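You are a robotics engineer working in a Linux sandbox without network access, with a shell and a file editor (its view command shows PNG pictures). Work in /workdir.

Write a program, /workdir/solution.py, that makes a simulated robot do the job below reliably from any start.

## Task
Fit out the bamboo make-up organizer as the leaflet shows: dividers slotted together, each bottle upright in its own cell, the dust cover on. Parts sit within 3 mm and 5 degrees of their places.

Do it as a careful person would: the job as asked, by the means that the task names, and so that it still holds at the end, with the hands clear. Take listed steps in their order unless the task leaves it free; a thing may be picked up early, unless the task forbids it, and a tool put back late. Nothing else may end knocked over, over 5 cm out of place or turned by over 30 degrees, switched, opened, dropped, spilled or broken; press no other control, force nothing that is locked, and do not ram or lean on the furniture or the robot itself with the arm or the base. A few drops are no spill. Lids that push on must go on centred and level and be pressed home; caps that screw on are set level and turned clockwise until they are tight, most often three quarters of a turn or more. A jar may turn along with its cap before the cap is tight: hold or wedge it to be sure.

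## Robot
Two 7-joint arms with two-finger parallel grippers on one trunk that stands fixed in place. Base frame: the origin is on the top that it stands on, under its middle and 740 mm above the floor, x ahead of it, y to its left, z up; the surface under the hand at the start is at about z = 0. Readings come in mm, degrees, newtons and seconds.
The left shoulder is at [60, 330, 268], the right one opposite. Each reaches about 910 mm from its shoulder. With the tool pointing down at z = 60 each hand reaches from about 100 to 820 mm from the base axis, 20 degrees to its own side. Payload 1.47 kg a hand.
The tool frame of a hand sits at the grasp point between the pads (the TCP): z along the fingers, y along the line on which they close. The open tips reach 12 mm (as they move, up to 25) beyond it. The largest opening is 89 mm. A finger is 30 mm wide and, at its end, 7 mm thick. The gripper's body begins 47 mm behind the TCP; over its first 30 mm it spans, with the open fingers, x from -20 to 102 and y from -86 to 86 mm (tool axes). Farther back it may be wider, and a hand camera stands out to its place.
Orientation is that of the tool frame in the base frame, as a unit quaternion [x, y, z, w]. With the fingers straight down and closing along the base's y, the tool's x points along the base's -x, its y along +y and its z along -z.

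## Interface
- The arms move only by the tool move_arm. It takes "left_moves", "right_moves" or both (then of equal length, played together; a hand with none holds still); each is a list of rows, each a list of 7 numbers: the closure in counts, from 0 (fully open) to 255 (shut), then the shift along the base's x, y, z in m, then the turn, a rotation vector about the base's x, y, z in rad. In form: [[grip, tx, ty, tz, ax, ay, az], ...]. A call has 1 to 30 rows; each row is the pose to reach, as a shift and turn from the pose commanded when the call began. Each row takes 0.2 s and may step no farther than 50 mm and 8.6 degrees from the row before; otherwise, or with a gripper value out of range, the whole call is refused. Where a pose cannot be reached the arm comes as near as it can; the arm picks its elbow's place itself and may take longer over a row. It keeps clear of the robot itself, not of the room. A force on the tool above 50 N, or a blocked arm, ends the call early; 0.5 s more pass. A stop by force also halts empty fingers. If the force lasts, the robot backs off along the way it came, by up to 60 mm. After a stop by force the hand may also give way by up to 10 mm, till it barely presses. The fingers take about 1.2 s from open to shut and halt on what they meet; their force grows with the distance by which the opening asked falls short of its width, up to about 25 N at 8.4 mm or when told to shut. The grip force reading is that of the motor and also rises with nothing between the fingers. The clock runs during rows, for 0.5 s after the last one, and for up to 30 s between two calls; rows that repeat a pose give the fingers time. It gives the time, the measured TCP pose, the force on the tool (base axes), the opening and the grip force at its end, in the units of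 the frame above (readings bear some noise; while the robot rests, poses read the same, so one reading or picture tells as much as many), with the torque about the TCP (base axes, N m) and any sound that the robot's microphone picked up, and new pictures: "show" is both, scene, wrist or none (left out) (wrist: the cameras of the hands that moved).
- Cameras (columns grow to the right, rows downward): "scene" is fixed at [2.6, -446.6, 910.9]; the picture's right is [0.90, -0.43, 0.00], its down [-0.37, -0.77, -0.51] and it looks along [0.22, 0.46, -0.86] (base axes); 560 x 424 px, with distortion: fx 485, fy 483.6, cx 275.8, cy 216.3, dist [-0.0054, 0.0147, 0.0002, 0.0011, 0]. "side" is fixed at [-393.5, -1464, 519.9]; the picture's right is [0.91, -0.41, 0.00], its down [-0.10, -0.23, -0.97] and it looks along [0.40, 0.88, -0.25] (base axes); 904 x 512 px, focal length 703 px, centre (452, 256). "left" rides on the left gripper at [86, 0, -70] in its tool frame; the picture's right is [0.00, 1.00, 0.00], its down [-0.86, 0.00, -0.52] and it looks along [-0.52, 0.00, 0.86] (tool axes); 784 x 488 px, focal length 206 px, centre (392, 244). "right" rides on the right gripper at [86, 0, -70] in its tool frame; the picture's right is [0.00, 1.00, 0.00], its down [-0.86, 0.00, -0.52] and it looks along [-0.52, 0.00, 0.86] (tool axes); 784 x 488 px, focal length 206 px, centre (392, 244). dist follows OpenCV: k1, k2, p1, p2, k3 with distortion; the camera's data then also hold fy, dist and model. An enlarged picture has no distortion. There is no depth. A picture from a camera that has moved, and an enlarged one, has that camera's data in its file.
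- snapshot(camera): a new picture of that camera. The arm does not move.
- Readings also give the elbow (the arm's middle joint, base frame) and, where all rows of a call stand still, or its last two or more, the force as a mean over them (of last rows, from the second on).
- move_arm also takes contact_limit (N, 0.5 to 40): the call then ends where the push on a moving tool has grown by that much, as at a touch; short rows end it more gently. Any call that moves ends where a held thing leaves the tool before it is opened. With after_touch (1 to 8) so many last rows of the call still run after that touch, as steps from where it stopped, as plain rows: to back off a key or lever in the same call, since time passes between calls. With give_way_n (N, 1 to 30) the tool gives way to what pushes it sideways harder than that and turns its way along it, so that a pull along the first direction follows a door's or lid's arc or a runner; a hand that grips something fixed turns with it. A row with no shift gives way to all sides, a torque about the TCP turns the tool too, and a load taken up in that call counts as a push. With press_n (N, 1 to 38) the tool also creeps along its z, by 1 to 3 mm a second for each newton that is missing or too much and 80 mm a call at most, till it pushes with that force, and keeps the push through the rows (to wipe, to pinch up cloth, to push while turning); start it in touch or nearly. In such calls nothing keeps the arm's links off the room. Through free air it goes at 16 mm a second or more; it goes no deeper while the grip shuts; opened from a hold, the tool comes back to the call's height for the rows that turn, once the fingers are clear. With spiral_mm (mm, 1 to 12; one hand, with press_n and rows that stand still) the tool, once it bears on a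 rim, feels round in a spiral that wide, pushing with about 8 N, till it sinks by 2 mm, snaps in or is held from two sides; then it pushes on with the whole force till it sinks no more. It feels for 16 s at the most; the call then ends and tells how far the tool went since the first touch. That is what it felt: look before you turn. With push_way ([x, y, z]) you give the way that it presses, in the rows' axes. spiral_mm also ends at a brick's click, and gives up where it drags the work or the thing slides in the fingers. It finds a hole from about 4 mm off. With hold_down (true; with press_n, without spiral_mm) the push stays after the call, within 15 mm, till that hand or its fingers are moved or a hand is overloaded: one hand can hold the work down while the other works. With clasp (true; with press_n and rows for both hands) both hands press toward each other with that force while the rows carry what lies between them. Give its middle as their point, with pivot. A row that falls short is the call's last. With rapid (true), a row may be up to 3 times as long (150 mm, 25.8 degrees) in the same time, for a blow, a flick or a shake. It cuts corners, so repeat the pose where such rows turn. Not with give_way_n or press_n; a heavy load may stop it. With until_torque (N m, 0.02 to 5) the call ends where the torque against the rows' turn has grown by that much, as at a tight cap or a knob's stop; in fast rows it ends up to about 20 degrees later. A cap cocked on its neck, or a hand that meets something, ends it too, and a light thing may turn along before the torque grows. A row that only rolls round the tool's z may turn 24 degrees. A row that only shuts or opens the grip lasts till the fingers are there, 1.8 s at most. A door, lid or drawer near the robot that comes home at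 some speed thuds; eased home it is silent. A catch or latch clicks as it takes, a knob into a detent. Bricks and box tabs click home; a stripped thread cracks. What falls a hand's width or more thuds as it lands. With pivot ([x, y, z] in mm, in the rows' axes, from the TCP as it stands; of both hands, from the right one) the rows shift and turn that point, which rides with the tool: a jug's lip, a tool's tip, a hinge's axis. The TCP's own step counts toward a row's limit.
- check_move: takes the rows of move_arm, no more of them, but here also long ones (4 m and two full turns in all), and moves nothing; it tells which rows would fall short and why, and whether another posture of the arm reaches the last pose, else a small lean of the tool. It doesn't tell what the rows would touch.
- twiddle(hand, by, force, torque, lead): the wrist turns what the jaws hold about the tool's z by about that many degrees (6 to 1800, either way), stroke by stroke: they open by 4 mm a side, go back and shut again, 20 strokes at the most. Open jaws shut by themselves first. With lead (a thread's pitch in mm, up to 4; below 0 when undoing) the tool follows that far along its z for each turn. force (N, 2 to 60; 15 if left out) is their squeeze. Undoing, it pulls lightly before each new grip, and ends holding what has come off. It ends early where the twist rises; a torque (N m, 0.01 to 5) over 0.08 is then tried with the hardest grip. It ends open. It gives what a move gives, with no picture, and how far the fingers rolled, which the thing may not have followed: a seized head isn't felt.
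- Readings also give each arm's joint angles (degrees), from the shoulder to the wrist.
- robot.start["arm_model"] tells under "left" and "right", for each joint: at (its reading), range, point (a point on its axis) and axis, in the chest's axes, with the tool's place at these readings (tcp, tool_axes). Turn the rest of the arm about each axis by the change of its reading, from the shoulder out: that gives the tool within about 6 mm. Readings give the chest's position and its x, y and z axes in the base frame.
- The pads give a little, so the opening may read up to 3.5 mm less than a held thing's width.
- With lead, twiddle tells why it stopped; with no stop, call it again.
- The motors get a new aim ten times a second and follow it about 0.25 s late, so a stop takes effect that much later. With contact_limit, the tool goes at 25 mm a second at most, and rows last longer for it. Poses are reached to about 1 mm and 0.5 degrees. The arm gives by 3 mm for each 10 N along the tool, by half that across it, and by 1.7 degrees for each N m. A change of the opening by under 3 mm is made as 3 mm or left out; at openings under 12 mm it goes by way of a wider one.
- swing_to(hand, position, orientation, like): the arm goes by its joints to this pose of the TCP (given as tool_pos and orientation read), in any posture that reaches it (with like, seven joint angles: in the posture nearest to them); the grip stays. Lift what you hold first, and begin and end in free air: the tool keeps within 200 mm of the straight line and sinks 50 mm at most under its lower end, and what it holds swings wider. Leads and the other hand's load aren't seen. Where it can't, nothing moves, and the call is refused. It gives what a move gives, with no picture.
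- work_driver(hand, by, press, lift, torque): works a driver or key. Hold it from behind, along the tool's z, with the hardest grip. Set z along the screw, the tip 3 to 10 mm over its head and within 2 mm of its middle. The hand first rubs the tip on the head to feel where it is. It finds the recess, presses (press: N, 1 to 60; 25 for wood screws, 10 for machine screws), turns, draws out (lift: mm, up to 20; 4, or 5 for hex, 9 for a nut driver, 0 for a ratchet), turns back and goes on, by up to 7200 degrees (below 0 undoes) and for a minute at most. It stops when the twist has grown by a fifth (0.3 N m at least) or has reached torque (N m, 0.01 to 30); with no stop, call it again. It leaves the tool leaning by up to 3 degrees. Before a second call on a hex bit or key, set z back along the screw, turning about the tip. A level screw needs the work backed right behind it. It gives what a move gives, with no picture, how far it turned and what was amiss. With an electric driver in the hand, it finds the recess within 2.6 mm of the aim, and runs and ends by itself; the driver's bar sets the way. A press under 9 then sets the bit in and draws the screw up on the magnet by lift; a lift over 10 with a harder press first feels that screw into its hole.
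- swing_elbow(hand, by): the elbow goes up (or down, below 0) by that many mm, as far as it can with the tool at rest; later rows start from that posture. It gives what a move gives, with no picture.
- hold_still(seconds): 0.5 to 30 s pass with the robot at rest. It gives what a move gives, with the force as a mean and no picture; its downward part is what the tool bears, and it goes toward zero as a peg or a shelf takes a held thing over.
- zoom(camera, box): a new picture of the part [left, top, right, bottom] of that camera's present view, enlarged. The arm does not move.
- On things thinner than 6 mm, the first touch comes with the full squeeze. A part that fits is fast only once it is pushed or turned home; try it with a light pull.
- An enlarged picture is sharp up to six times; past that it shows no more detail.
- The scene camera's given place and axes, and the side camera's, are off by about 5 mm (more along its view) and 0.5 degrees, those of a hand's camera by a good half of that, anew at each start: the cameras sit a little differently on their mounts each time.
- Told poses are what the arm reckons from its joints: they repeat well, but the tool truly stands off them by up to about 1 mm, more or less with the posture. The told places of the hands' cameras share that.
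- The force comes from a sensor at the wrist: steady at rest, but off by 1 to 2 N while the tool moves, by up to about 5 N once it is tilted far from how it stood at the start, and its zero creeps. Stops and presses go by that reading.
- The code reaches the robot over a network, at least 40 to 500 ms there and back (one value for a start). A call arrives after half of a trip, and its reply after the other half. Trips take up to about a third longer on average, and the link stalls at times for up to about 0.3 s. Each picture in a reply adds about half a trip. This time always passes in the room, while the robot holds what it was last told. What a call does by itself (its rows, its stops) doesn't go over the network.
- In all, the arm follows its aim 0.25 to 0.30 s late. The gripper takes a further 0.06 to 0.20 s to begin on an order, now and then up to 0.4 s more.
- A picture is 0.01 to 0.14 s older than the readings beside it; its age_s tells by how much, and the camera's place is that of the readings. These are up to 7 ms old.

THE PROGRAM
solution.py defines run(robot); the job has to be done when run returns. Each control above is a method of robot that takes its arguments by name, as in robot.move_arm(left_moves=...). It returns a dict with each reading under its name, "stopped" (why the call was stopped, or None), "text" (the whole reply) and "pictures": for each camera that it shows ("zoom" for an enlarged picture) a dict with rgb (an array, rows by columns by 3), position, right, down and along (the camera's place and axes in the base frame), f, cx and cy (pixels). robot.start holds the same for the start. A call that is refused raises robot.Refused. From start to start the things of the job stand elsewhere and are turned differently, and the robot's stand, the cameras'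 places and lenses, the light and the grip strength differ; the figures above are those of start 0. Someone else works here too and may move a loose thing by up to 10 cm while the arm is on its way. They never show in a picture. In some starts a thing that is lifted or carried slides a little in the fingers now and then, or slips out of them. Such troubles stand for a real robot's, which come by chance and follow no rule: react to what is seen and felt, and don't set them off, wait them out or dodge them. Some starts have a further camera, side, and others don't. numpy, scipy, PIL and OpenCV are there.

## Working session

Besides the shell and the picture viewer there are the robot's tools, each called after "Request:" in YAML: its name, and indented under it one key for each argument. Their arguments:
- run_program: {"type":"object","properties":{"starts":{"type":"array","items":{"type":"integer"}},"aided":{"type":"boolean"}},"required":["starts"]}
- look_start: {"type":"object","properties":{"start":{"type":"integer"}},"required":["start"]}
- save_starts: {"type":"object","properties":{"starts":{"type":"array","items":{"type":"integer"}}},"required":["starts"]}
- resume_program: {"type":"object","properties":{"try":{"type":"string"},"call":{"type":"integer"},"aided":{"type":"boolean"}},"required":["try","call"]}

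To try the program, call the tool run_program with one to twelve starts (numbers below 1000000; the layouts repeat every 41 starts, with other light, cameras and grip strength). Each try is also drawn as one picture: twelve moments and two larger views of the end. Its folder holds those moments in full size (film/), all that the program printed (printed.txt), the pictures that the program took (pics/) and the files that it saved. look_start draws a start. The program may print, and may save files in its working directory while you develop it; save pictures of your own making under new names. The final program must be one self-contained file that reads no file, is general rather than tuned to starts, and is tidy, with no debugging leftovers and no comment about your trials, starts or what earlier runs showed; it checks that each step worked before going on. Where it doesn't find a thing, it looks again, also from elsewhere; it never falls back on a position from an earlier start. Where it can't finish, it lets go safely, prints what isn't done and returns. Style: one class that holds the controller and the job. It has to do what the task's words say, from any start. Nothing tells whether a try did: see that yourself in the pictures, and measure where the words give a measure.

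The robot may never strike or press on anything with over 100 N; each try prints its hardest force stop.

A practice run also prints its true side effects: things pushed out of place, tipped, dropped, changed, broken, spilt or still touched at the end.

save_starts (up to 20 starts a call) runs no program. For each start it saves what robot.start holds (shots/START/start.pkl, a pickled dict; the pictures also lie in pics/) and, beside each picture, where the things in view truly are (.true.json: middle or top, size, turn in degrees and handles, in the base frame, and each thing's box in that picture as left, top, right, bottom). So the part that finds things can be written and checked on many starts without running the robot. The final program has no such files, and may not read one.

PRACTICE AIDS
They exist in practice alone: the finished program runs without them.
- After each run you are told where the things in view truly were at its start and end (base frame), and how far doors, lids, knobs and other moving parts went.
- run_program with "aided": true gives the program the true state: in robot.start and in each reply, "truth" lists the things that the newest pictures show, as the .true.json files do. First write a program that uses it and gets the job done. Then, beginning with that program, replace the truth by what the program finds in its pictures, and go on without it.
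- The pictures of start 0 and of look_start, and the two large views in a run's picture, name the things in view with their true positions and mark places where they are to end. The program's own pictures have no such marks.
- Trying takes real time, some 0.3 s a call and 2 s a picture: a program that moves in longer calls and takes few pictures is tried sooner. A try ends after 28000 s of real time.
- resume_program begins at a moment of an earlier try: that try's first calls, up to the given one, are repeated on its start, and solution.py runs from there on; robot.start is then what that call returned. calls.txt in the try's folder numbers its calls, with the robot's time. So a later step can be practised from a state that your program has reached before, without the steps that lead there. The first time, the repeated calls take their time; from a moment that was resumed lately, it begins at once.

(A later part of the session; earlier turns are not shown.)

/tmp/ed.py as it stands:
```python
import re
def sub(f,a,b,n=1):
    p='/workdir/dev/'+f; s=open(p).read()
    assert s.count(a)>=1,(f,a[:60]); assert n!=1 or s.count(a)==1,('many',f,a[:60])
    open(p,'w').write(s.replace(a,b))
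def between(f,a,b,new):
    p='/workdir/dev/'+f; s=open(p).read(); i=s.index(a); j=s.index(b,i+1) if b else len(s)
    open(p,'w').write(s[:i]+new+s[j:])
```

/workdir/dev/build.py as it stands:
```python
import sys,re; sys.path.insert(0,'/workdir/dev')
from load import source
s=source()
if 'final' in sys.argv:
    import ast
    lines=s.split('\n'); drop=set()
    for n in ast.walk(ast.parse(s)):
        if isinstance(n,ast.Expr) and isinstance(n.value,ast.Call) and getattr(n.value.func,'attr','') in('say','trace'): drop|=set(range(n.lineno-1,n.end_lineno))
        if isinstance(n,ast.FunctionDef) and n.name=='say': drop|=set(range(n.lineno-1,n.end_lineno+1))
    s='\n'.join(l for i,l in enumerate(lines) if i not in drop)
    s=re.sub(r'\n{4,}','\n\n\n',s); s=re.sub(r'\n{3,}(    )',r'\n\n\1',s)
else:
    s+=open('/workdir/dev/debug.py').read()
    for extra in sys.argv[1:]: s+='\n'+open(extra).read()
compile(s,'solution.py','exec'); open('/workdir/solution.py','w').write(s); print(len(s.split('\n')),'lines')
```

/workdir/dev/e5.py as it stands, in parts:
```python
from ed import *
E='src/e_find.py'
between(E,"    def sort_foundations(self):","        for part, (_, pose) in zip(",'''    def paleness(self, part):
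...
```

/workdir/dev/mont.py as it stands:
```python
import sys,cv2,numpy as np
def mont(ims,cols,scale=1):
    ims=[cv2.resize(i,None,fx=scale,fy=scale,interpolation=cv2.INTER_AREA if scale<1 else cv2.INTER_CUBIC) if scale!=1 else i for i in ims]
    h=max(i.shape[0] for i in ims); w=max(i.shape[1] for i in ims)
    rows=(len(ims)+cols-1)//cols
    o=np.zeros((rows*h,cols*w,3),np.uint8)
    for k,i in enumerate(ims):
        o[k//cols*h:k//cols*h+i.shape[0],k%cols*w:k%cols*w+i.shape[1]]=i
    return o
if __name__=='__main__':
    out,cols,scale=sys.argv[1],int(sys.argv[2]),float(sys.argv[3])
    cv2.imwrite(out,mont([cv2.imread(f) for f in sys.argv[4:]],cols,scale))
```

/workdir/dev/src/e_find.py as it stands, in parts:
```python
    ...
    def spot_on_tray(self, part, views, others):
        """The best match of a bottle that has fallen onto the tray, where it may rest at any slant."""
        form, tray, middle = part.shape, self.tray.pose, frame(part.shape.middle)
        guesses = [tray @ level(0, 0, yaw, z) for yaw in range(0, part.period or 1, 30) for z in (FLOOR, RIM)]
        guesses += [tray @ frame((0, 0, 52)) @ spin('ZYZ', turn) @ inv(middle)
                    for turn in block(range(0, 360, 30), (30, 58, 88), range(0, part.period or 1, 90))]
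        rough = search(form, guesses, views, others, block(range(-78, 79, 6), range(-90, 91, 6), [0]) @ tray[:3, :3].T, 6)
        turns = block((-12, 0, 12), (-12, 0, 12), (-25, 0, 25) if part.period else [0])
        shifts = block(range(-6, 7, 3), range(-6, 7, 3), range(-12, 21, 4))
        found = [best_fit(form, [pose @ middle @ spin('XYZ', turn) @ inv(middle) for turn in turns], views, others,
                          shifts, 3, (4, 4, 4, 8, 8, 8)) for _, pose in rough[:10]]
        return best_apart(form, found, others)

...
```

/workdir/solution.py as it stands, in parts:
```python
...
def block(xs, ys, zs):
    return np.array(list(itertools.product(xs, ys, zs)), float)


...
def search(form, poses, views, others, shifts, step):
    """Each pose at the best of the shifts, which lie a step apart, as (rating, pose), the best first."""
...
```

```bash
cd /workdir/dev && cp -r src src_027 && python3 - <<'E'
from ed import *
sub('src/e_find.py', """        rough = search(form, guesses, views, others, block(range(-78, 79, 6), range(-90, 91, 6), [0]) @ tray[:3, :3].T, 6)
""", """        all_over = block(range(-78, 79, 6), range(-90, 91, 6), [0]) @ tray[:3, :3].T
        rough = search(form, guesses, views, others, all_over, 6)
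""")
E
cd /workdir && python3 dev/build.py final && awk 'length>120{print FILENAME": "FNR": "length}' solution.py; python3 -m pyflakes solution.py 2>&1 | head; python3 -m pycodestyle --max-line-length=120 solution.py 2>&1 | head; grep -n "study\|FOUND" dev/src/*.py | cut -c1-150
```

```text
1662 lines
python3.13: No module named pyflakes
python3.13: No module named pycodestyle
dev/src/d_control.py:8:FOUND = 0.5
dev/src/e_find.py:52:        if score < FOUND:
dev/src/e_find.py:130:        if on_table[0] >= FOUND:
dev/src/e_find.py:158:        if score >= FOUND:
dev/src/e_find.py:160:        return score >= FOUND
dev/src/e_find.py:220:    def study(self, part, surroundings, spot):
dev/src/e_find.py:224:        self.say('study', score, len(views))
dev/src/e_find.py:225:        if score > FOUND:
dev/src/e_find.py:227:        return score > FOUND
dev/src/e_find.py:234:                there = self.study(part, part, self.spot_divider)
dev/src/e_find.py:236:                there = self.study(part, self.tray, self.spot_on_tray)
dev/src/e_find.py:316:            if score < FOUND:
```

```bash
cd /workdir && grep -h -B1 "true study" runs/02[4-7]*/log.txt | grep -v '^--' | cut -c18-100 | paste - - | cut -c1-120 | sort | head -70; sed -n '/c38[0-9]|v6[89]/,/c476/p' runs/027_start45/log.txt | cut -c1-170 | head -50
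```

```text
study 0.46 2	  true study [ 0.07 -0.72  1.32] yaw -0.29 tilt 0 0.26
study 0.46 2	  true study [ 0.2  -0.68  1.  ] yaw 0.27 tilt 0 0.41
study 0.46 2	  true study [ 0.25 -0.72  1.42] yaw -0.47 tilt 0 0.38
study 0.46 2	  true study [ 0.27 -0.68  1.12] yaw -0.06 tilt 0 0.45
study 0.56 2	  true study [-6.17 -1.88  4.59] yaw 0.47 tilt 72 44.87
study 0.64 2	  true study [ 0.32 -0.67 -0.22] yaw 1.95 tilt 53 53.57
study 0.68 2	  true study [-0.12 -0.51 -0.5 ] yaw 0.44 tilt 59 58.63
study 0.71 2	  true study [ 0.09  0.48 -0.01] yaw -0.50 tilt 72 73.80
study 0.73 2	  true study [-0.68  0.31 -0.91] yaw 0.04 tilt 66 66.35
study 0.75 2	  true study [-0.03 -0.45 -0.41] yaw -0.40 tilt 0 0.03
study 0.76 2	  true study [ 0.58  0.59 -0.38] yaw 0.83 tilt 47 46.67
tudy 0.56 2	 true study [ 61.36 116.49 -28.81] yaw -0.92 tilt 57 3.32
tudy 0.57 2	 true study [ 0.96 -0.17 -0.57] yaw -0.09 tilt 57 56.24
tudy 0.63 2	 true study [-1.7   1.24  1.07] yaw 0.78 tilt 52 50.53
tudy 0.65 2	 true study [130.08 -17.52  13.7 ] yaw -68.33 tilt 57 98.74
tudy 0.66 2	 true study [-81.97 103.01  15.04] yaw 67.61 tilt 57 100.31
tudy 0.68 2	 true study [-54.91 -43.49   7.33] yaw 89.76 tilt 52 19.22
tudy 0.70 2	 true study [-0.4   0.7   0.06] yaw -77.50 tilt 90 90.63
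tudy 0.73 2	 true study [-0.07  1.16 -0.12] yaw 0.43 tilt 0 0.10
tudy [0.66 0.75] [   0.17   -0.08   23.75   -0.19    0.13 -179.92]	 true study [ 0.48 -0.44 -0.75] yaw -0.37 tilt 0 0.14
tudy [0.68 0.69] [  -1.3    -1.25   28.46  -12.22   -1.46 -178.3 ]	 true study [-0.48  1.15 -0.46] yaw 0.28 tilt 8 7.89
tudy [0.71 0.67 0.68 0.91] [ -16.85   -0.11    2.91    0.31  132.16 -121.88]	 true study [0.06 0.78 0.09] yaw -0.01 tilt
tudy [0.72 0.71] [ 0.24  0.19 23.3  -0.29  0.05  0.01]	 true study [ 0.17 -0.23 -0.3 ] yaw 0.41 tilt 0 0.29
tudy [0.72 0.72] [  0.94  -0.11  23.9    0.22   0.51 179.92]	 true study [ 0.06 -0.66 -0.9 ] yaw -0.21 tilt 0 0.35
tudy [0.74 0.62] [ 0.73  0.11 15.24 -0.06  0.01  0.03]	 true study [-0.33 -0.16 -0.24] yaw -0.37 tilt 0 0.06
tudy [0.74 0.62] [-0.77 -0.13 15.67 -0.05 -0.1  -0.  ]	 true study [ 0.27 -0.66 -0.67] yaw 0.00 tilt 0 0.12
tudy [0.74 0.67] [ 0.76 -0.11 23.69 -0.36  0.19 -0.03]	 true study [ 0.74  0.53 -0.69] yaw -0.13 tilt 0 0.41
tudy [0.74 0.73] [-0.17 -0.24 24.14  0.35 -0.06 -0.06]	 true study [-0.38 -0.22 -1.14] yaw -0.03 tilt 0 0.35
tudy [0.74 0.74] [  -0.55   -0.19   28.27   12.27   -9.15 -177.67]	 true study [-0.33  0.21 -0.27] yaw -0.03 tilt 10 9.8
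tudy [0.74 0.74] [  0.94  -0.19  15.42  -0.07  -0.01 179.77]	 true study [-0.01 -0.74 -0.42] yaw 0.23 tilt 0 0.04
tudy [0.76 0.63] [ 1.28 -0.24 15.41  0.02 -0.03 -0.14]	 true study [-0.08  0.11 -0.41] yaw 0.25 tilt 0 0.03
tudy [0.76 0.69] [ 0.39  0.15 24.37 -0.09 -0.02  0.03]	 true study [ 0.52  0.73 -1.37] yaw -0.19 tilt 0 0.09
tudy [0.76 0.69] [-0.13  0.24 23.76 -0.08  0.05  0.01]	 true study [ 0.13 -0.32 -0.76] yaw 0.40 tilt 0 0.09
tudy [0.77 0.69] [ 0.05  0.43 24.31 -0.16 -0.06  0.05]	 true study [-0.55 -0.29 -1.31] yaw 0.33 tilt 0 0.18
tudy [0.77 0.71] [-1.16 -1.21 15.28  2.8  -0.1   3.57]	 true study [ 0.24 -0.85 -0.28] yaw -0.37 tilt 0 2.80
tudy [0.77 0.77] [-0.85  0.11 15.5   0.03 -0.19 -0.03]	 true study [-0.21 -0.1  -0.5 ] yaw 0.15 tilt 0 0.19
tudy [0.78 0.61 0.6  0.79] [   0.54   -0.06   21.02    0.04 -127.93  126.47]	 true study [-0.85 -0.56 -0.02] yaw -0.17 t
tudy [0.78 0.66] [-0.31 -0.4  15.52  0.16 -0.15 -0.08]	 true study [ 0.83 -1.21 -0.52] yaw 0.02 tilt 0 0.21
tudy [0.79 0.64] [ 1.45  0.41 15.53  0.03  0.09 -0.13]	 true study [-0.06 -0.63 -0.53] yaw -0.21 tilt 0 0.09
tudy [0.8  0.68] [ 0.25  0.45 16.11  0.1  -0.   -0.08]	 true study [ 0.56 -0.23 -1.11] yaw 0.09 tilt 0 0.10
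tudy [0.84 0.62 0.64 0.67] [ -0.48 -14.37   3.77  89.74  -0.78  -0.8 ]	 true study [ 0.06  0.1  -0.77] yaw 0.02 tilt 90 
tudy [0.84 0.64 0.65 0.64] [-0.68  0.04  3.27 90.29  0.25  0.16]	 true study [-0.3   0.5  -0.27] yaw 0.15 tilt 90 90.29
tudy [0.84 0.65 0.66 0.66] [-0.04  1.28  3.25 90.24  0.91  0.94]	 true study [ 0.09  0.66 -0.25] yaw -0.44 tilt 90 90.24
tudy [0.85 0.65 0.67 0.63] [  0.02 -10.27  21.5   90.07  -0.02   0.3 ]	 true study [ 0.7  -1.58 -0.5 ] yaw 0.38 tilt 90 
tudy [0.86 0.65 0.66 0.67] [ -0.87 -13.45   3.67  88.97  -2.8   -2.74]	 true study [ 0.34 -0.25 -0.67] yaw 0.08 tilt 90 
tudy [0.88 0.65 0.65 0.69] [ -0.74 -13.93   3.48  85.48  -1.26  -1.5 ]	 true study [-0.2  -0.16 -0.48] yaw 0.55 tilt 90 
tudy [0.88 0.65 0.65 0.69] [ 0.44 -7.79  3.47 84.1   4.14  4.48]	 true study [ 0.36  0.25 -0.47] yaw -0.09 tilt 90 84.18
tudy [0.88 0.65 0.67 0.69] [-0.62 -0.29  3.85 87.4   0.62  0.36]	 true study [-0.01 -0.4  -0.85] yaw 0.46 tilt 90 87.40
tudy [0.9  0.66 0.66 0.7 ] [-0.    0.16  3.5  86.36  0.1   0.05]	 true study [-0.37  0.24 -0.5 ] yaw -0.33 tilt 90 86.36
udy [0.73 0.72] [ 0.16 -0.53 23.98  0.23 -0.08 -0.05]	true study [-1.26  0.19 -0.98] yaw -0.32 tilt 0 0.24
udy [0.74 0.75] [ -0.27  -0.19  15.84  -0.11  -0.06 179.98]	true study [-0.34 -0.22 -0.84] yaw -0.14 tilt 0 0.08
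udy [0.75 0.74] [-0.13  0.05 15.61  0.03  0.02 -0.06]	true study [-0.01  0.54 -0.61] yaw 0.37 tilt 0 0.04
udy [0.77 0.77] [  -0.2    -0.01   16.2     0.28   -0.29 -179.97]	true study [-1.05  1.37 -1.2 ] yaw 0.42 tilt 0 0.26
udy [0.8  0.64 0.62 0.8 ] [  -0.35   -0.17    3.15   -0.89 -126.35  127.68]	true study [-0.15  1.17 -0.15] yaw 0.02 tilt
[ 578|c380|v69] landed beige foundation from [207.  -5.] 2 [([300.0, -32.0, 52.0], 3.0, 57, [16.0, 89.0])]
[ 578|c380|v69] find beige foundation 0.55 [304.95  11.99  42.69 -68.62  65.46  73.69]
[ 609|c391|v71] study 0.66 2
[ 609|c391|v71]   true study [-81.97 103.01  15.04] yaw 67.61 tilt 57 100.31
[ 623|c394|v71]   check: left (row 22: the arm would meet the robot's body; short by 18.0 mm and 3.0 degrees; another posture of t
[ 623|c396|v71] plan beige foundation left spot -28.64 tilt -35.00 rolls 31.37 -129.81 room 5.56 2.51
[ 629|c399|v72] recheck beige foundation 0.54 [-1.89 -0.04 -2.11]
[ 632|c402|v73] recheck beige foundation 0.50 [ 3.67  8.13 -0.37]
[ 634|c405|v74] recheck beige foundation 0.46 [3.39 6.77 0.05]
[ 634|c405|v74] NOT PICKED beige foundation
[ 642|c411|v76] study 0.56 2
[ 642|c411|v76]   true study [ 61.36 116.49 -28.81] yaw -0.92 tilt 57 3.32
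[ 664|c418|v76] plan beige foundation right spot 0.00 tilt 1.76 rolls -4.53 -0.43 room 16.14 10.20
[ 675|c422|v77] recheck beige foundation 0.60 [-38.36 -24.92   4.95]
[ 678|c425|v78] recheck beige foundation 0.59 [ -7.29  -5.18 -14.25]
[ 681|c428|v79] recheck beige foundation 0.51 [-7.76  0.39 -1.71]
[ 691|c435|v80] recheck beige foundation 0.57 [-4.27 -1.85  0.2 ]
[ 691|c435|v80] not gripped None
[ 694|c437|v80] NOT PICKED beige foundation
[ 716|c448|v82] study 0.65 2
[ 716|c448|v82]   true study [130.08 -17.52  13.7 ] yaw -68.33 tilt 57 98.74
[ 729|c453|v82] plan beige foundation left spot -27.97 tilt -35.00 rolls 31.13 -129.43 room 5.57 3.07
[ 736|c456|v83] recheck beige foundation 0.58 [-0.37 -1.24 -1.44]
[ 738|c459|v84] recheck beige foundation 0.54 [-1.21  0.73  0.17]
[ 740|c462|v85] recheck beige foundation 0.53 [-0.01 -0.1   0.05]
[ 749|c467|v86] recheck beige foundation 0.67 [ 0.59 -0.12 -0.  ]
[ 752|c468|v86] grip 0.00 [ 12.  20.  16. 122.  17.  68.  28.]
[ 752|c468|v86] LOSE beige foundation [329.43  84.77  43.93] {'name': 'beige foundation bottle', 'centre': [292.0, 0.0, 52.0], 'size': [24.0, 39.0, 74.0], 'yaw': -6.0, 't
[ 752|c468|v86] not gripped None
[ 760|c473|v87] find beige foundation 0.50 [303.24  40.29  47.55 -46.83  80.44  85.57]
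[ 774|c476|v88] find beige foundation 0.62 [296.69 128.32  19.5   70.52  67.32  67.32]
```

```bash
cd /workdir && python3 dev/build.py && free -g | head -2
```

```text
1856 lines
               total        used        free      shared  buff/cache   available
Mem:               3           0           3           0           0           3
```

Request:
run_program:
  starts: [61,79,80,83,84,85,86,87]
  aided: true

```text
start 61: the program ran to its end; ended at 1243 s after 814 calls; force stops 0; side effects: none; picture: runs/028_start61/film.png
truly, at the start (base frame, mm): bamboo organizer middle [357.0, 141.0, 19.0], turned -84.0 degrees; long brown divider middle [181.0, 378.0, 23.0], turned -112.0 degrees; short cream divider middle [255.0, 347.0, 23.0], turned -112.0 degrees; long brown divider middle [218.0, 363.0, 23.0], turned -112.0 degrees; short cream divider middle [292.0, 332.0, 23.0], turned -112.0 degrees; brown foundation bottle middle [547.0, 65.0, 37.0], turned -149.0 degrees; beige foundation bottle middle [394.0, -83.0, 37.0], turned -158.0 degrees; cream foundation bottle middle [452.0, -19.0, 37.0], turned -95.0 degrees; purple nail lacquer bottle middle [366.0, -5.0, 35.0], turned -77.0 degrees; red nail lacquer bottle middle [319.0, -141.0, 35.0], turned 65.0 degrees; pink nail lacquer bottle middle [541.0, 5.0, 35.0], turned -180.0 degrees; green serum bottle middle [299.0, -65.0, 39.0], turned 159.0 degrees; orange serum bottle middle [149.0, 101.0, 39.0], turned -31.0 degrees; blue serum bottle middle [522.0, -127.0, 39.0], turned 42.0 degrees; clear dust cover middle [435.0, 537.0, 55.0], turned 162.0 degrees; organizer leaflet middle [688.0, 18.0, 133.0], turned -91.0 degrees
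truly, at the end (base frame, mm): bamboo organizer middle [357.0, 140.0, 19.0], turned -83.0 degrees; long brown divider middle [359.0, 126.0, 23.0], turned -174.0 degrees; short cream divider middle [384.0, 143.0, 23.0], turned -83.0 degrees; long brown divider middle [354.0, 171.0, 23.0], turned -174.0 degrees; short cream divider middle [331.0, 138.0, 23.0], turned -83.0 degrees; brown foundation bottle middle [404.0, 195.0, 45.0], turned -84.0 degrees; beige foundation bottle middle [352.0, 189.0, 45.0], turned -83.0 degrees; cream foundation bottle middle [299.0, 183.0, 45.0], turned -84.0 degrees; purple nail lacquer bottle middle [409.0, 154.0, 43.0], turned -82.0 degrees; red nail lacquer bottle middle [357.0, 148.0, 43.0], turned 98.0 degrees; pink nail lacquer bottle middle [304.0, 142.0, 43.0], turned 97.0 degrees; green serum bottle middle [415.0, 105.0, 47.0], turned 173.0 degrees; orange serum bottle middle [362.0, 99.0, 47.0], turned -134.0 degrees; blue serum bottle middle [309.0, 92.0, 47.0], turned 81.0 degrees; clear dust cover middle [357.0, 141.0, 63.0], turned 96.0 degrees
[ 289|c160|v35] SLIDE long divider 2 [ 1.34 -0.51  3.04] tilt 0 yaw -0.22
[ 295|c164|v37] SLIDE long divider 2 [1.41 0.14 2.84] tilt 1 yaw 0.12
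[ 341|c198|v37] EASE left 3.5 29.3:-1.4,0.1,1.7 4.6:0.5,0.2,1.7 3.8:0.7,-0.2,4.1 3.8:0.6,-
[ 428|c261|v46] EASE left 4.4 4.8:-0.5,0.2,1.5 4.6:-1.3,0.7,3.1 4.4:1.9,0.7,2.7 4.4:-0.4,-
[ 834|c552|v113] MOVED blue serum bot [492.0, -75.0, 39.0] by 60 tilt 0 yaw 50.00 42.00
[ 836|c553|v114] LOSE blue serum [ 522.72 -127.63    0.  ] {'name': 'blue serum bottle', '
END done 14 events 15 worst 1.3 mm 1 deg; bad: [] cpu 64 MB 397

start 79: the program ran to its end; ended at 412 s after 270 calls; force stops 0; side effects: none; picture: runs/028_start79/film.png
truly, at the start (base frame, mm): bamboo organizer middle [283.0, -15.0, 19.0], turned -86.0 degrees; long brown divider middle [125.0, 156.0, 23.0], turned -57.0 degrees; short cream divider middle [192.0, 200.0, 23.0], turned -57.0 degrees; long brown divider middle [158.0, 178.0, 23.0], turned -57.0 degrees; short cream divider middle [226.0, 221.0, 23.0], turned -57.0 degrees; brown foundation bottle middle [122.0, -48.0, 37.0], turned -153.0 degrees; beige foundation bottle middle [413.0, -85.0, 37.0], turned -11.0 degrees; cream foundation bottle middle [376.0, -364.0, 37.0], turned -84.0 degrees; purple nail lacquer bottle middle [209.0, -372.0, 35.0], turned 40.0 degrees; red nail lacquer bottle middle [325.0, -287.0, 35.0], turned -58.0 degrees; pink nail lacquer bottle middle [459.0, -3.0, 35.0], turned 175.0 degrees; green serum bottle middle [386.0, -172.0, 39.0], turned -74.0 degrees; orange serum bottle middle [265.0, -176.0, 39.0], turned 50.0 degrees; blue serum bottle middle [472.0, -316.0, 39.0], turned 156.0 degrees; clear dust cover middle [473.0, 264.0, 55.0], turned -148.0 degrees; organizer leaflet middle [648.0, -144.0, 133.0], turned -91.0 degrees
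truly, at the end (base frame, mm): bamboo organizer middle [284.0, -15.0, 19.0], turned -86.0 degrees; long brown divider middle [285.0, -29.0, 23.0], turned 4.0 degrees; short cream divider middle [196.0, 200.0, 23.0], turned -55.0 degrees; long brown divider middle [282.0, 16.0, 23.0], turned 4.0 degrees; short cream divider middle [247.0, 93.0, 26.0], turned -101.0 degrees; brown foundation bottle middle [122.0, -48.0, 37.0], turned -153.0 degrees; beige foundation bottle middle [413.0, -85.0, 37.0], turned -11.0 degrees; cream foundation bottle middle [376.0, -364.0, 37.0], turned -84.0 degrees; purple nail lacquer bottle middle [209.0, -372.0, 35.0], turned 40.0 degrees; red nail lacquer bottle middle [325.0, -287.0, 35.0], turned -58.0 degrees; pink nail lacquer bottle middle [459.0, -3.0, 35.0], turned 175.0 degrees; green serum bottle middle [386.0, -172.0, 39.0], turned -74.0 degrees; orange serum bottle middle [265.0, -176.0, 39.0], turned 50.0 degrees; blue serum bottle middle [472.0, -316.0, 39.0], turned 156.0 degrees; clear dust cover middle [473.0, 264.0, 55.0], turned -148.0 degrees
Stopped: no way was found to bring the short divider 1 to its place. Not done: short divider 1, short divider 2, cream foundation, beige foundation, brown foundation, pink lacquer, red lacquer, purple lacquer, blue serum, orange serum, green serum, dust cover
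[ 329|c223|v41] LOSE short divider 1 [254.5    1.33  99.49] {'name': 'short cream divider'
[ 329|c223|v41] DROP left stopped in row 8 (left hand): the held thing left the tool; the 
[ 340|c232|v44] LOSE short divider 1 [250.49 154.86   2.5 ] {'name': 'short cream divider'
[ 376|c252|v49] LOSE short divider 1 [253.44  88.45  43.97] {'name': 'short cream divider'
END done 2 events 4 worst 421.2 mm 95 deg; bad: 12 cpu 71 MB 411

start 80: the program ran to its end; ended at 963 s after 754 calls; force stops 0; side effects: none; picture: runs/028_start80/film.png
truly, at the start (base frame, mm): bamboo organizer middle [361.0, 164.0, 19.0], turned -165.0 degrees; long brown divider middle [202.0, 420.0, 23.0], turned -82.0 degrees; short cream divider middle [281.0, 431.0, 23.0], turned -82.0 degrees; long brown divider middle [241.0, 426.0, 23.0], turned -82.0 degrees; short cream divider middle [320.0, 437.0, 23.0], turned -82.0 degrees; brown foundation bottle middle [156.0, 21.0, 37.0], turned -107.0 degrees; beige foundation bottle middle [318.0, -168.0, 37.0], turned -150.0 degrees; cream foundation bottle middle [219.0, -72.0, 37.0], turned -129.0 degrees; purple nail lacquer bottle middle [455.0, -166.0, 35.0], turned -4.0 degrees; red nail lacquer bottle middle [355.0, -6.0, 35.0], turned -113.0 degrees; pink nail lacquer bottle middle [487.0, -40.0, 35.0], turned 3.0 degrees; green serum bottle middle [142.0, -137.0, 39.0], turned -33.0 degrees; orange serum bottle middle [414.0, -266.0, 39.0], turned -165.0 degrees; blue serum bottle middle [293.0, -77.0, 39.0], turned -8.0 degrees; clear dust cover middle [499.0, 415.0, 55.0], turned 10.0 degrees; organizer leaflet middle [669.0, 39.0, 133.0], turned -98.0 degrees
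truly, at the end (base frame, mm): bamboo organizer middle [361.0, 164.0, 19.0], turned -165.0 degrees; long brown divider middle [347.0, 160.0, 23.0], turned 105.0 degrees; short cream divider middle [368.0, 138.0, 23.0], turned -165.0 degrees; long brown divider middle [391.0, 172.0, 23.0], turned 104.0 degrees; short cream divider middle [354.0, 189.0, 23.0], turned -165.0 degrees; brown foundation bottle middle [421.0, 126.0, 45.0], turned 15.0 degrees; beige foundation bottle middle [408.0, 176.0, 45.0], turned -165.0 degrees; cream foundation bottle middle [395.0, 226.0, 45.0], turned -165.0 degrees; purple nail lacquer bottle middle [382.0, 115.0, 43.0], turned 15.0 degrees; red nail lacquer bottle middle [370.0, 167.0, 43.0], turned 15.0 degrees; pink nail lacquer bottle middle [356.0, 216.0, 43.0], turned 14.0 degrees; green serum bottle middle [335.0, 102.0, 47.0], turned -58.0 degrees; orange serum bottle middle [322.0, 154.0, 47.0], turned -107.0 degrees; blue serum bottle middle [308.0, 204.0, 47.0], turned 6.0 degrees; clear dust cover middle [361.0, 164.0, 63.0], turned 14.0 degrees; divider holder middle [260.0, 428.0, 9.0], turned -81.0 degrees

END done 14 events 0 worst 1.9 mm 1 deg; bad: [] cpu 55 MB 413

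start 83: the program ran to its end; ended at 935 s after 742 calls; force stops 0; side effects: none; picture: runs/028_start83/film.png
truly, at the start (base frame, mm): bamboo organizer middle [223.0, 43.0, 19.0], turned -93.0 degrees; long brown divider middle [207.0, 240.0, 23.0], turned -95.0 degrees; short cream divider middle [286.0, 232.0, 23.0], turned -95.0 degrees; long brown divider middle [247.0, 236.0, 23.0], turned -95.0 degrees; short cream divider middle [326.0, 229.0, 23.0], turned -95.0 degrees; brown foundation bottle middle [380.0, -375.0, 37.0], turned -112.0 degrees; beige foundation bottle middle [186.0, -188.0, 37.0], turned 136.0 degrees; cream foundation bottle middle [512.0, -252.0, 37.0], turned 28.0 degrees; purple nail lacquer bottle middle [291.0, -297.0, 35.0], turned -98.0 degrees; red nail lacquer bottle middle [484.0, -40.0, 35.0], turned 89.0 degrees; pink nail lacquer bottle middle [325.0, -180.0, 35.0], turned 92.0 degrees; green serum bottle middle [341.0, -108.0, 39.0], turned 73.0 degrees; orange serum bottle middle [399.0, -8.0, 39.0], turned -95.0 degrees; blue serum bottle middle [396.0, -213.0, 39.0], turned 77.0 degrees; clear dust cover middle [573.0, 305.0, 55.0], turned 77.0 degrees; divider holder middle [266.0, 234.0, 9.0], turned -95.0 degrees
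truly, at the end (base frame, mm): bamboo organizer middle [224.0, 44.0, 19.0], turned -93.0 degrees; long brown divider middle [223.0, 29.0, 23.0], turned -3.0 degrees; short cream divider middle [250.0, 42.0, 23.0], turned -93.0 degrees; long brown divider middle [226.0, 74.0, 23.0], turned -3.0 degrees; short cream divider middle [198.0, 46.0, 23.0], turned -93.0 degrees; brown foundation bottle middle [280.0, 89.0, 45.0], turned -94.0 degrees; beige foundation bottle middle [228.0, 92.0, 45.0], turned 86.0 degrees; cream foundation bottle middle [174.0, 96.0, 45.0], turned 85.0 degrees; purple nail lacquer bottle middle [277.0, 49.0, 43.0], turned -95.0 degrees; red nail lacquer bottle middle [224.0, 53.0, 43.0], turned 87.0 degrees; pink nail lacquer bottle middle [172.0, 55.0, 43.0], turned 87.0 degrees; green serum bottle middle [274.0, 0.0, 47.0], turned 112.0 degrees; orange serum bottle middle [221.0, 2.0, 47.0], turned -54.0 degrees; blue serum bottle middle [169.0, 6.0, 47.0], turned 120.0 degrees; clear dust cover middle [225.0, 43.0, 63.0], turned 87.0 degrees
[ 838|c668|v143] REVIEW green serum
END done 14 events 1 worst 1.7 mm 2 deg; bad: [] cpu 58 MB 419

start 84: the program ran to its end; ended at 1055 s after 820 calls; force stops 0; side effects: none; picture: runs/028_start84/film.png
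truly, at the start (base frame, mm): bamboo organizer middle [218.0, 112.0, 19.0], turned 141.0 degrees; long brown divider middle [346.0, 336.0, 23.0], turned -63.0 degrees; short cream divider middle [418.0, 372.0, 23.0], turned -63.0 degrees; long brown divider middle [382.0, 354.0, 23.0], turned -63.0 degrees; short cream divider middle [454.0, 390.0, 23.0], turned -63.0 degrees; brown foundation bottle middle [471.0, -199.0, 37.0], turned -137.0 degrees; beige foundation bottle middle [494.0, -35.0, 37.0], turned -37.0 degrees; cream foundation bottle middle [162.0, -187.0, 37.0], turned -75.0 degrees; purple nail lacquer bottle middle [303.0, -201.0, 35.0], turned 28.0 degrees; red nail lacquer bottle middle [413.0, 118.0, 35.0], turned -31.0 degrees; pink nail lacquer bottle middle [501.0, -294.0, 35.0], turned 63.0 degrees; green serum bottle middle [383.0, -7.0, 39.0], turned 16.0 degrees; orange serum bottle middle [230.0, -74.0, 39.0], turned 62.0 degrees; blue serum bottle middle [384.0, -140.0, 39.0], turned 4.0 degrees; clear dust cover middle [627.0, 404.0, 55.0], turned -119.0 degrees; organizer leaflet middle [647.0, -70.0, 133.0], turned -90.0 degrees
truly, at the end (base frame, mm): bamboo organizer middle [219.0, 112.0, 19.0], turned 141.0 degrees; long brown divider middle [207.0, 121.0, 23.0], turned -129.0 degrees; short cream divider middle [202.0, 91.0, 23.0], turned 141.0 degrees; long brown divider middle [242.0, 92.0, 23.0], turned -129.0 degrees; short cream divider middle [235.0, 133.0, 23.0], turned 141.0 degrees; brown foundation bottle middle [223.0, 41.0, 45.0], turned -43.0 degrees; beige foundation bottle middle [257.0, 82.0, 45.0], turned -39.0 degrees; cream foundation bottle middle [290.0, 122.0, 45.0], turned -39.0 degrees; purple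 nail lacquer bottle middle [192.0, 66.0, 43.0], turned 142.0 degrees; red nail lacquer bottle middle [225.0, 106.0, 43.0], turned -37.0 degrees; pink nail lacquer bottle middle [258.0, 148.0, 43.0], turned 141.0 degrees; green serum bottle middle [153.0, 95.0, 47.0], turned -22.0 degrees; orange serum bottle middle [186.0, 138.0, 47.0], turned 72.0 degrees; blue serum bottle middle [220.0, 179.0, 47.0], turned 58.0 degrees; clear dust cover middle [219.0, 111.0, 63.0], turned 141.0 degrees
[ 255|c157|v32] LOSE long divider 2 [345.72 337.03 100.04] {'name': 'long brown divider', 
[ 255|c157|v32] DROP left stopped in row 6 (left hand): the held thing left the tool; the 
[ 288|c180|v38] LOSE long divider 2 [345.17 336.58  90.56] {'name': 'long brown divider', 
[ 288|c180|v38] DROP left stopped in row 5 (left hand): the held thing left the tool; the 
END done 14 events 4 worst 1.8 mm 4 deg; bad: [] cpu 77 MB 424

start 85: the program ran to its end; ended at 754 s after 495 calls; force stops 0; side effects: none; picture: runs/028_start85/film.png
truly, at the start (base frame, mm): bamboo organizer middle [358.0, 27.0, 19.0], turned 13.0 degrees; long brown divider middle [307.0, 298.0, 23.0], turned -116.0 degrees; short cream divider middle [379.0, 263.0, 23.0], turned -116.0 degrees; long brown divider middle [343.0, 281.0, 23.0], turned -116.0 degrees; short cream divider middle [415.0, 246.0, 23.0], turned -116.0 degrees; brown foundation bottle middle [173.0, -30.0, 37.0], turned -118.0 degrees; beige foundation bottle middle [259.0, -178.0, 37.0], turned 97.0 degrees; cream foundation bottle middle [498.0, -64.0, 37.0], turned 11.0 degrees; purple nail lacquer bottle middle [187.0, -95.0, 35.0], turned 67.0 degrees; red nail lacquer bottle middle [440.0, -148.0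, 35.0], turned -147.0 degrees; pink nail lacquer bottle middle [533.0, -267.0, 35.0], turned -16.0 degrees; green serum bottle middle [127.0, -202.0, 39.0], turned 165.0 degrees; orange serum bottle middle [296.0, -378.0, 39.0], turned -157.0 degrees; blue serum bottle middle [337.0, -167.0, 39.0], turned -139.0 degrees; clear dust cover middle [625.0, 304.0, 55.0], turned -5.0 degrees; divider holder middle [361.0, 272.0, 9.0], turned -116.0 degrees
truly, at the end (base frame, mm): bamboo organizer middle [358.0, 27.0, 19.0], turned 13.0 degrees; long brown divider middle [307.0, 298.0, 23.0], turned -116.0 degrees; short cream divider middle [379.0, 263.0, 23.0], turned -116.0 degrees; long brown divider middle [460.0, 460.0, 15.0], turned -90.0 degrees; short cream divider middle [415.0, 246.0, 23.0], turned -116.0 degrees; brown foundation bottle middle [173.0, -30.0, 37.0], turned -118.0 degrees; beige foundation bottle middle [259.0, -178.0, 37.0], turned 97.0 degrees; cream foundation bottle middle [498.0, -64.0, 37.0], turned 11.0 degrees; purple nail lacquer bottle middle [187.0, -95.0, 35.0], turned 67.0 degrees; red nail lacquer bottle middle [440.0, -148.0, 35.0], turned -147.0 degrees; pink nail lacquer bottle middle [533.0, -267.0, 35.0], turned -16.0 degrees; green serum bottle middle [127.0, -202.0, 39.0], turned 165.0 degrees; orange serum bottle middle [296.0, -378.0, 39.0], turned -157.0 degrees; blue serum bottle middle [337.0, -167.0, 39.0], turned -139.0 degrees; clear dust cover middle [625.0, 304.0, 55.0], turned -5.0 degrees
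Stopped: the long divider 1 would not go into its place. Not done: long divider 1, long divider 2, short divider 1, short divider 2, cream foundation, beige foundation, brown foundation, pink lacquer, red lacquer, purple lacquer, blue serum, orange serum, green serum, dust cover

END done 0 events 0 worst 426.7 mm 129 deg; bad: 14 cpu 106 MB 419

start 86: the program ran to its end; ended at 1042 s after 713 calls; force stops 0; side effects: none; picture: runs/028_start86/film.png
truly, at the start (base frame, mm): bamboo organizer middle [334.0, 34.0, 19.0], turned -177.0 degrees; long brown divider middle [228.0, 268.0, 23.0], turned -106.0 degrees; short cream divider middle [305.0, 246.0, 23.0], turned -106.0 degrees; long brown divider middle [266.0, 257.0, 23.0], turned -106.0 degrees; short cream divider middle [343.0, 235.0, 23.0], turned -106.0 degrees; brown foundation bottle middle [157.0, -375.0, 37.0], turned -127.0 degrees; beige foundation bottle middle [207.0, -6.0, 37.0], turned 2.0 degrees; cream foundation bottle middle [551.0, -219.0, 37.0], turned -44.0 degrees; purple nail lacquer bottle middle [237.0, -103.0, 35.0], turned 93.0 degrees; red nail lacquer bottle middle [331.0, -275.0, 35.0], turned -9.0 degrees; pink nail lacquer bottle middle [474.0, -210.0, 35.0], turned -132.0 degrees; green serum bottle middle [489.0, 1.0, 39.0], turned 76.0 degrees; orange serum bottle middle [222.0, -209.0, 39.0], turned -23.0 degrees; blue serum bottle middle [407.0, -197.0, 39.0], turned -150.0 degrees; clear dust cover middle [507.0, 365.0, 55.0], turned -175.0 degrees; organizer leaflet middle [692.0, -159.0, 133.0], turned -88.0 degrees
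truly, at the end (base frame, mm): bamboo organizer middle [334.0, 33.0, 19.0], turned -176.0 degrees; long brown divider middle [320.0, 32.0, 23.0], turned -86.0 degrees; short cream divider middle [336.0, 7.0, 23.0], turned -176.0 degrees; long brown divider middle [365.0, 35.0, 23.0], turned -86.0 degrees; short cream divider middle [333.0, 59.0, 23.0], turned -176.0 degrees; brown foundation bottle middle [387.0, -15.0, 45.0], turned 4.0 degrees; beige foundation bottle middle [384.0, 36.0, 45.0], turned 5.0 degrees; cream foundation bottle middle [380.0, 89.0, 45.0], turned 4.0 degrees; purple nail lacquer bottle middle [346.0, -20.0, 43.0], turned 5.0 degrees; red nail lacquer bottle middle [342.0, 33.0, 43.0], turned 3.0 degrees; pink nail lacquer bottle middle [339.0, 86.0, 43.0], turned -176.0 degrees; green serum bottle middle [297.0, -23.0, 47.0], turned 87.0 degrees; orange serum bottle middle [294.0, 30.0, 47.0], turned -19.0 degrees; blue serum bottle middle [291.0, 83.0, 47.0], turned -101.0 degrees; clear dust cover middle [335.0, 33.0, 63.0], turned -176.0 degrees

END done 14 events 0 worst 1.6 mm 1 deg; bad: [] cpu 55 MB 408

start 87: the program ran to its end; ended at 1076 s after 799 calls; force stops 0; side effects: none; picture: runs/028_start87/film.png
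truly, at the start (base frame, mm): bamboo organizer middle [471.0, -99.0, 19.0], turned -6.0 degrees; long brown divider middle [214.0, 131.0, 23.0], turned -127.0 degrees; short cream divider middle [278.0, 82.0, 23.0], turned -127.0 degrees; long brown divider middle [246.0, 107.0, 23.0], turned -127.0 degrees; short cream divider middle [310.0, 58.0, 23.0], turned -127.0 degrees; brown foundation bottle middle [119.0, -214.0, 37.0], turned -113.0 degrees; beige foundation bottle middle [392.0, -253.0, 37.0], turned -84.0 degrees; cream foundation bottle middle [511.0, -313.0, 37.0], turned -25.0 degrees; purple nail lacquer bottle middle [279.0, -47.0, 35.0], turned 43.0 degrees; red nail lacquer bottle middle [283.0, -221.0, 35.0], turned 161.0 degrees; pink nail lacquer bottle middle [315.0, -352.0, 35.0], turned 166.0 degrees; green serum bottle middle [135.0, -445.0, 39.0], turned -62.0 degrees; orange serum bottle middle [150.0, -46.0, 39.0], turned -39.0 degrees; blue serum bottle middle [431.0, -357.0, 39.0], turned -153.0 degrees; clear dust cover middle [566.0, 190.0, 55.0], turned 173.0 degrees; divider holder middle [262.0, 95.0, 9.0], turned -127.0 degrees
truly, at the end (base frame, mm): bamboo organizer middle [472.0, -98.0, 19.0], turned -5.0 degrees; long brown divider middle [486.0, -100.0, 23.0], turned -95.0 degrees; short cream divider middle [474.0, -72.0, 23.0], turned -5.0 degrees; long brown divider middle [442.0, -96.0, 23.0], turned -95.0 degrees; short cream divider middle [470.0, -125.0, 23.0], turned -5.0 degrees; brown foundation bottle middle [428.0, -41.0, 45.0], turned 173.0 degrees; beige foundation bottle middle [423.0, -93.0, 45.0], turned -5.0 degrees; cream foundation bottle middle [418.0, -147.0, 45.0], turned -5.0 degrees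; purple nail lacquer bottle middle [469.0, -44.0, 43.0], turned -4.0 degrees; red nail lacquer bottle middle [465.0, -98.0, 43.0], turned 174.0 degrees; pink nail lacquer bottle middle [460.0, -151.0, 43.0], turned 176.0 degrees; green serum bottle middle [518.0, -49.0, 47.0], turned -73.0 degrees; orange serum bottle middle [513.0, -103.0, 47.0], turned -98.0 degrees; blue serum bottle middle [507.0, -155.0, 47.0], turned -122.0 degrees; clear dust cover middle [473.0, -100.0, 63.0], turned 175.0 degrees
[ 189|c96|v25] SLIDE long divider 1 [1.2  0.32 2.66] tilt 0 yaw 0.42
[ 194|c100|v27] SLIDE long divider 1 [1.06 0.7  2.37] tilt 1 yaw 0.42
[ 436|c290|v56] SLIDE short divider 2 [0.43 0.01 3.02] tilt 2 yaw 0.27
[ 477|c324|v56] EASE left 3.9 4.6:-1.1,-0.8,3.0 4.5:-1.0,-0.6,3.0 4.5:-1.6,1.4,3.0 4.7:-0.
[ 557|c384|v69] NOT PICKED beige foundation
[ 628|c441|v81] NOT PICKED brown foundation
END done 14 events 7 worst 2.2 mm 2 deg; bad: [] cpu 58 MB 387
```

```bash
cd /workdir && cut -c1-190 runs/028_start85/log.txt | sed -n '1,70p'
```

```text
[  84|c51|v13] calibrate right 4 3 1.00 [-0.51  1.81 -3.79 -0.17 -0.25  0.22]
[ 115|c68|v17] calibrate left 4 3 0.99 [-0.49 -1.99 -0.67  0.1  -0.07 -0.01]
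[ 115|c68|v17] find long divider 1 0.64 [ 361.57  272.01    0.     -0.      0.   -115.7 ]
[ 115|c68|v17] find pink lacquer 0.78 [ 533.51 -268.13    0.     -0.      0.    164.74]
[ 115|c68|v17] find red lacquer 0.78 [ 440.26 -147.79    0.      0.     -0.     31.22]
[ 115|c68|v17] find purple lacquer 0.68 [187.09 -95.09   0.     0.    -0.    67.68]
[ 115|c68|v17] find blue serum 0.73 [ 336.82 -167.38    0.      0.     -0.      7.13]
[ 115|c68|v17] find orange serum 0.70 [ 296.14 -378.52   -0.      0.     -0.      1.28]
[ 115|c68|v17] find green serum 0.73 [ 126.85 -202.9    -0.     -0.      0.     -3.71]
[ 115|c68|v17] find cream foundation 0.82 [499.11 -64.32   0.     0.    -0.    10.12]
[ 115|c68|v17] find beige foundation 0.71 [172.66 -30.02   0.    -0.     0.    63.94]
[ 115|c68|v17] find brown foundation 0.68 [ 259.38 -178.58   -0.     -0.      0.     96.65]
[ 115|c68|v17] find dust cover 0.37 [354.47  48.62   8.    -0.     0.   104.77]
[ 147|c72|v18] find dust cover 0.55 [282.68 -34.76  -0.    -0.    -0.   169.63]
[ 152|c75|v19] recheck cream foundation 0.77 [-0.41  0.39  0.79]
[ 152|c75|v19] tone 92.34972 23.871313 74.25842
[ 155|c78|v20] recheck beige foundation 0.59 [ 0.26 -0.37 -3.33]
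[ 155|c78|v20] tone 54.55128 73.52586 20.751953
[ 175|c87|v21] recheck brown foundation 0.53 [0.08 0.65 0.77]
[ 175|c87|v21] tone 64.42786 57.850883 46.710205
[ 175|c87|v21] stock {'tray': (358, 27, 13), 'long divider 1': (344, 281, -116), 'long divider 2': (308, 298, -116), 'short divider 1': (416, 246, -116), 'short divider 2': (380, 263, -116),
[ 187|c95|v21] plan long divider 1 left spot -0.00 tilt -0.00 rolls 74.17 72.00 room 13.00 16.00
[ 194|c99|v22] recheck long divider 1 0.68 [ 0.1  -0.23  0.01]
[ 204|c105|v23] recheck long divider 1 0.65 [ 0.05 -0.17 -0.  ]
[ 206|c106|v23] grip 4.70 [ -1. -12.  13. 166.   6.  26.  70.]
[ 206|c107|v24] load 0.59 [-0.09  0.07 -0.08  0.01  0.23  0.  ]
[ 206|c107|v24]   true load [ 0.13 -0.62  0.08] yaw 0.48 tilt 0 gap 4.70
[ 231|c126|v24] ease left 0.3 0.3:-0.8,-0.2,1.7 0.3:-0.9,-0.1,3.9
[ 241|c134|v26] study 0.78 2
[ 241|c134|v26]   true study [-0.01 -0.65 -0.58] yaw -0.23 tilt 0 0.06
[ 250|c138|v26] plan long divider 1 left spot -0.00 tilt -0.06 rolls 72.21 72.00 room 16.56 16.00
[ 254|c141|v27] recheck long divider 1 0.72 [-0.   -0.19  0.  ]
[ 260|c144|v28] recheck long divider 1 0.70 [ 0.   -0.18 -0.07]
[ 262|c145|v28] grip 4.70 [-24.  11.   6. 139.  -2.  30.  74.]
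[ 262|c146|v29] load 0.59 [ 0.03 -0.02  0.06  0.04 -0.08 -0.07]
[ 262|c146|v29]   true load [0.05 0.31 0.52] yaw -0.23 tilt 0 gap 4.70
[ 287|c165|v29] ease left 0.6 0.6:-0.6,-0.8,4.6
[ 297|c173|v31] study 0.77 2
[ 297|c173|v31]   true study [ 0.29  0.06 -0.26] yaw 0.17 tilt 0 0.01
[ 306|c177|v31] plan long divider 1 left spot 0.00 tilt -0.01 rolls 71.77 72.00 room 16.26 16.00
[ 310|c180|v32] recheck long divider 1 0.74 [-0.    0.12 -0.01]
[ 316|c183|v33] recheck long divider 1 0.68 [-0.    0.24 -0.06]
[ 318|c184|v33] grip 4.70 [-31.  12.  12. 139.  -5.  30.  75.]
[ 318|c185|v34] load 0.55 [-0.03  0.13 -0.07  0.07  0.08 -0.01]
[ 318|c185|v34]   true load [ 0.35 -0.2   0.33] yaw 0.31 tilt 0 gap 4.70
[ 343|c205|v34] ease left 0.2 0.2:-0.3,0.2,2.4 0.2:-1.0,0.2,3.8
[ 353|c213|v36] study 0.78 2
[ 353|c213|v36]   true study [-0.1  0.1 -0.7] yaw -0.01 tilt 0 0.06
[ 362|c217|v36] plan long divider 1 left spot 0.00 tilt -0.06 rolls 71.87 72.00 room 16.68 16.00
[ 367|c220|v37] recheck long divider 1 0.74 [-0.   -0.01 -0.02]
[ 373|c223|v38] recheck long divider 1 0.68 [-0.    0.23 -0.05]
[ 375|c224|v38] grip 4.70 [-19.  12.   1. 139.   0.  30.  71.]
[ 375|c225|v39] load 0.56 [-0.07  0.11 -0.03 -0.02  0.19  0.01]
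[ 375|c225|v39]   true load [0.05 0.52 0.73] yaw 0.09 tilt 0 gap 4.70
[ 396|c241|v39] ease left 0.8 0.8:1.1,-0.1,1.9 0.8:0.4,-0.0,4.0
[ 405|c249|v41] study 0.78 2
[ 405|c249|v41]   true study [ 0.5  -0.2  -0.47] yaw 0.14 tilt 0 0.06
[ 414|c253|v41] plan long divider 1 left spot 0.00 tilt -0.06 rolls 71.92 72.00 room 16.45 16.00
[ 418|c256|v42] recheck long divider 1 0.74 [ 0.   -0.04 -0.04]
[ 427|c261|v43] recheck long divider 1 0.71 [ 0.    0.16 -0.  ]
[ 428|c262|v43] grip 4.70 [ -8.  12.  -9. 139.   4.  30.  69.]
[ 428|c263|v44] load 0.57 [ 0.06 -0.22  0.01 -0.18 -0.15  0.13]
[ 428|c263|v44]   true load [0.48 0.48 0.46] yaw 0.29 tilt 0 gap 4.70
[ 453|c282|v44] ease left 0.5 0.5:0.3,-0.1,3.7
[ 463|c290|v46] study 0.79 2
[ 463|c290|v46]   true study [ 0.05  0.3  -0.78] yaw 0.15 tilt 0 0.08
[ 472|c294|v46] plan long divider 1 left spot 0.00 tilt -0.08 rolls 71.86 72.00 room 16.76 16.00
[ 476|c297|v47] recheck long divider 1 0.76 [ 0.    0.31 -0.04]
[ 485|c302|v48] recheck long divider 1 0.67 [ 0.   -0.   -0.05]
[ 487|c303|v48] grip 4.70 [  0.  12. -17. 139.   7.  30.  67.]
```

```bash
cd /workdir && sed -n '/c2[01][0-9]|/,$p' runs/028_start79/log.txt | cut -c1-260 | head -50
```

```text
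[ 306|c204|v37] tray 0.78 0.97 [-0.08 -0.17 -0.  ]
[ 306|c205|v38] seated 0.69 [-0.04 -0.36  0.42 -0.41  0.15  0.06]
[ 308|c208|v38] plan short divider 1 left spot -8.00 tilt 0.00 rolls -25.49 -26.51 room 13.00 4.71
[ 312|c211|v39] recheck short divider 1 0.72 [-0.01 -0.02  0.27]
[ 322|c218|v40] recheck short divider 1 0.57 [-0.56  0.16 -0.05]
[ 324|c219|v40] grip 4.90 [ 61. -48. -50. 181. -50.  47.   5.]
[ 324|c220|v41] load 0.80 [-0.02 -0.88  0.01  0.09  0.04  0.31]
[ 324|c220|v41]   true load [0.05 1.17 0.  ] yaw 0.70 tilt 0 gap 4.90
[ 329|c223|v41] LOSE short divider 1 [254.5    1.33  99.49] {'name': 'short cream divider', 'centre': [239.0, 89.0, 41.0], 'size': [129.0, 5.0, 30.0], 'yaw': -92.0, 'tilt': 90, 'foot_top_z': [38.0, 43.0]}
[ 329|c223|v41] DROP left stopped in row 8 (left hand): the held thing left the tool; the commanded pose is now the measured one [-17.32   1.94   0.52   0.34  -0.03  -2.  ] 0.00 [ 0.  -0.6  0.4]
[ 331|c226|v42] find short divider 1 0.69 [250.49 154.86   2.5   69.2  -69.41 -69.41]
[ 340|c232|v44] study 0.29 2
[ 340|c232|v44]   true study [-44.96 -43.63  20.5 ] yaw 32.17 tilt 0 90.00
[ 340|c232|v44] LOSE short divider 1 [250.49 154.86   2.5 ] {'name': 'short cream divider', 'centre': [192.0, 200.0, 23.0], 'size': [129.0, 5.0, 30.0], 'yaw': -58.0, 'tilt': 0, 'foot_top_z': [8.0, 38.0]}
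[ 348|c235|v45] find short divider 1 0.70 [245.62  84.28   2.5   68.98 -69.74 -69.74]
[ 356|c241|v47] study 0.73 2
[ 356|c241|v47]   true study [-0.14 -0.29  2.15] yaw -1.08 tilt 90 109.97
[ 364|c244|v47] plan short divider 1 left spot -45.00 tilt -1.67 rolls -24.92 33.55 room 2.57 100.00
[ 367|c247|v48] recheck short divider 1 0.76 [ 0.08 -0.07  0.11]
[ 374|c251|v49] recheck short divider 1 0.72 [-0.04  0.05 -0.06]
[ 376|c252|v49] grip 0.00 [ 71. -27. -20. 175. -56.  31.  10.]
[ 376|c252|v49] LOSE short divider 1 [253.44  88.45  43.97] {'name': 'short cream divider', 'centre': [247.0, 93.0, 26.0], 'size': [129.0, 5.0, 30.0], 'yaw': -101.0, 'tilt': 95, 'foot_top_z': [0.0, 52.0]}
[ 376|c252|v49] not gripped None
[ 383|c257|v50] find short divider 1 0.72 [258.7   93.27   2.5   62.1  -79.44 -79.44]
[ 391|c263|v52] study 0.68 2
[ 391|c263|v52]   true study [ 0.56 -1.07  3.33] yaw 0.21 tilt 95 108.79
[ 412|c270|v52] end worst 421.2 mm 95 deg; bad: 12
```

```bash
cd /workdir && cat dev/show.py | head -40; python3 dev/show.py 028_start85 2 3 4 5 6 7 8 9 18 raw
```

```text
"""show.py run views... : overlays of logged views"""
import sys; sys.path.insert(0,'/workdir/dev')
from load import *
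from mont import mont
S=module()
def load_run(run):
    L=pickle.load(open(f'/workdir/runs/{run}/log.pkl','rb')); V=[]
    for d in L:
        v=Record(**d); v.rgb=cv2.imdecode(d['rgb'],1); v.mount=Record(pose=d['mount']); v.cache={}; V.append(v)
    return V
PARTS={p.name:p for p in S.OrganizerJob.list_parts()}
def bodies(v): return {n:Record(name=n,shape=S.TRAY if n=='tray' else PARTS[n].shape,pose=p.copy()) for n,p in v.poses.items()}
if __name__=='__main__':
    V=load_run(sys.argv[1]); ims=[]; raw='raw' in sys.argv
    for i in [int(a) for a in sys.argv[2:] if a!='raw']:
        v=V[i]; B=list(bodies(v).values())
        im=v.rgb[...,::-1].copy() if raw else overlay(S,v,B,B); cv2.putText(im,'%d %s'%(i,v.hand),(5,20),0,.6,(0,0,255),2); ims.append(im)
    n=len(ims); cv2.imwrite('/tmp/m.png',mont(ims,min(n,2 if n<=4 else 3),1 if n<=4 else .75))
```

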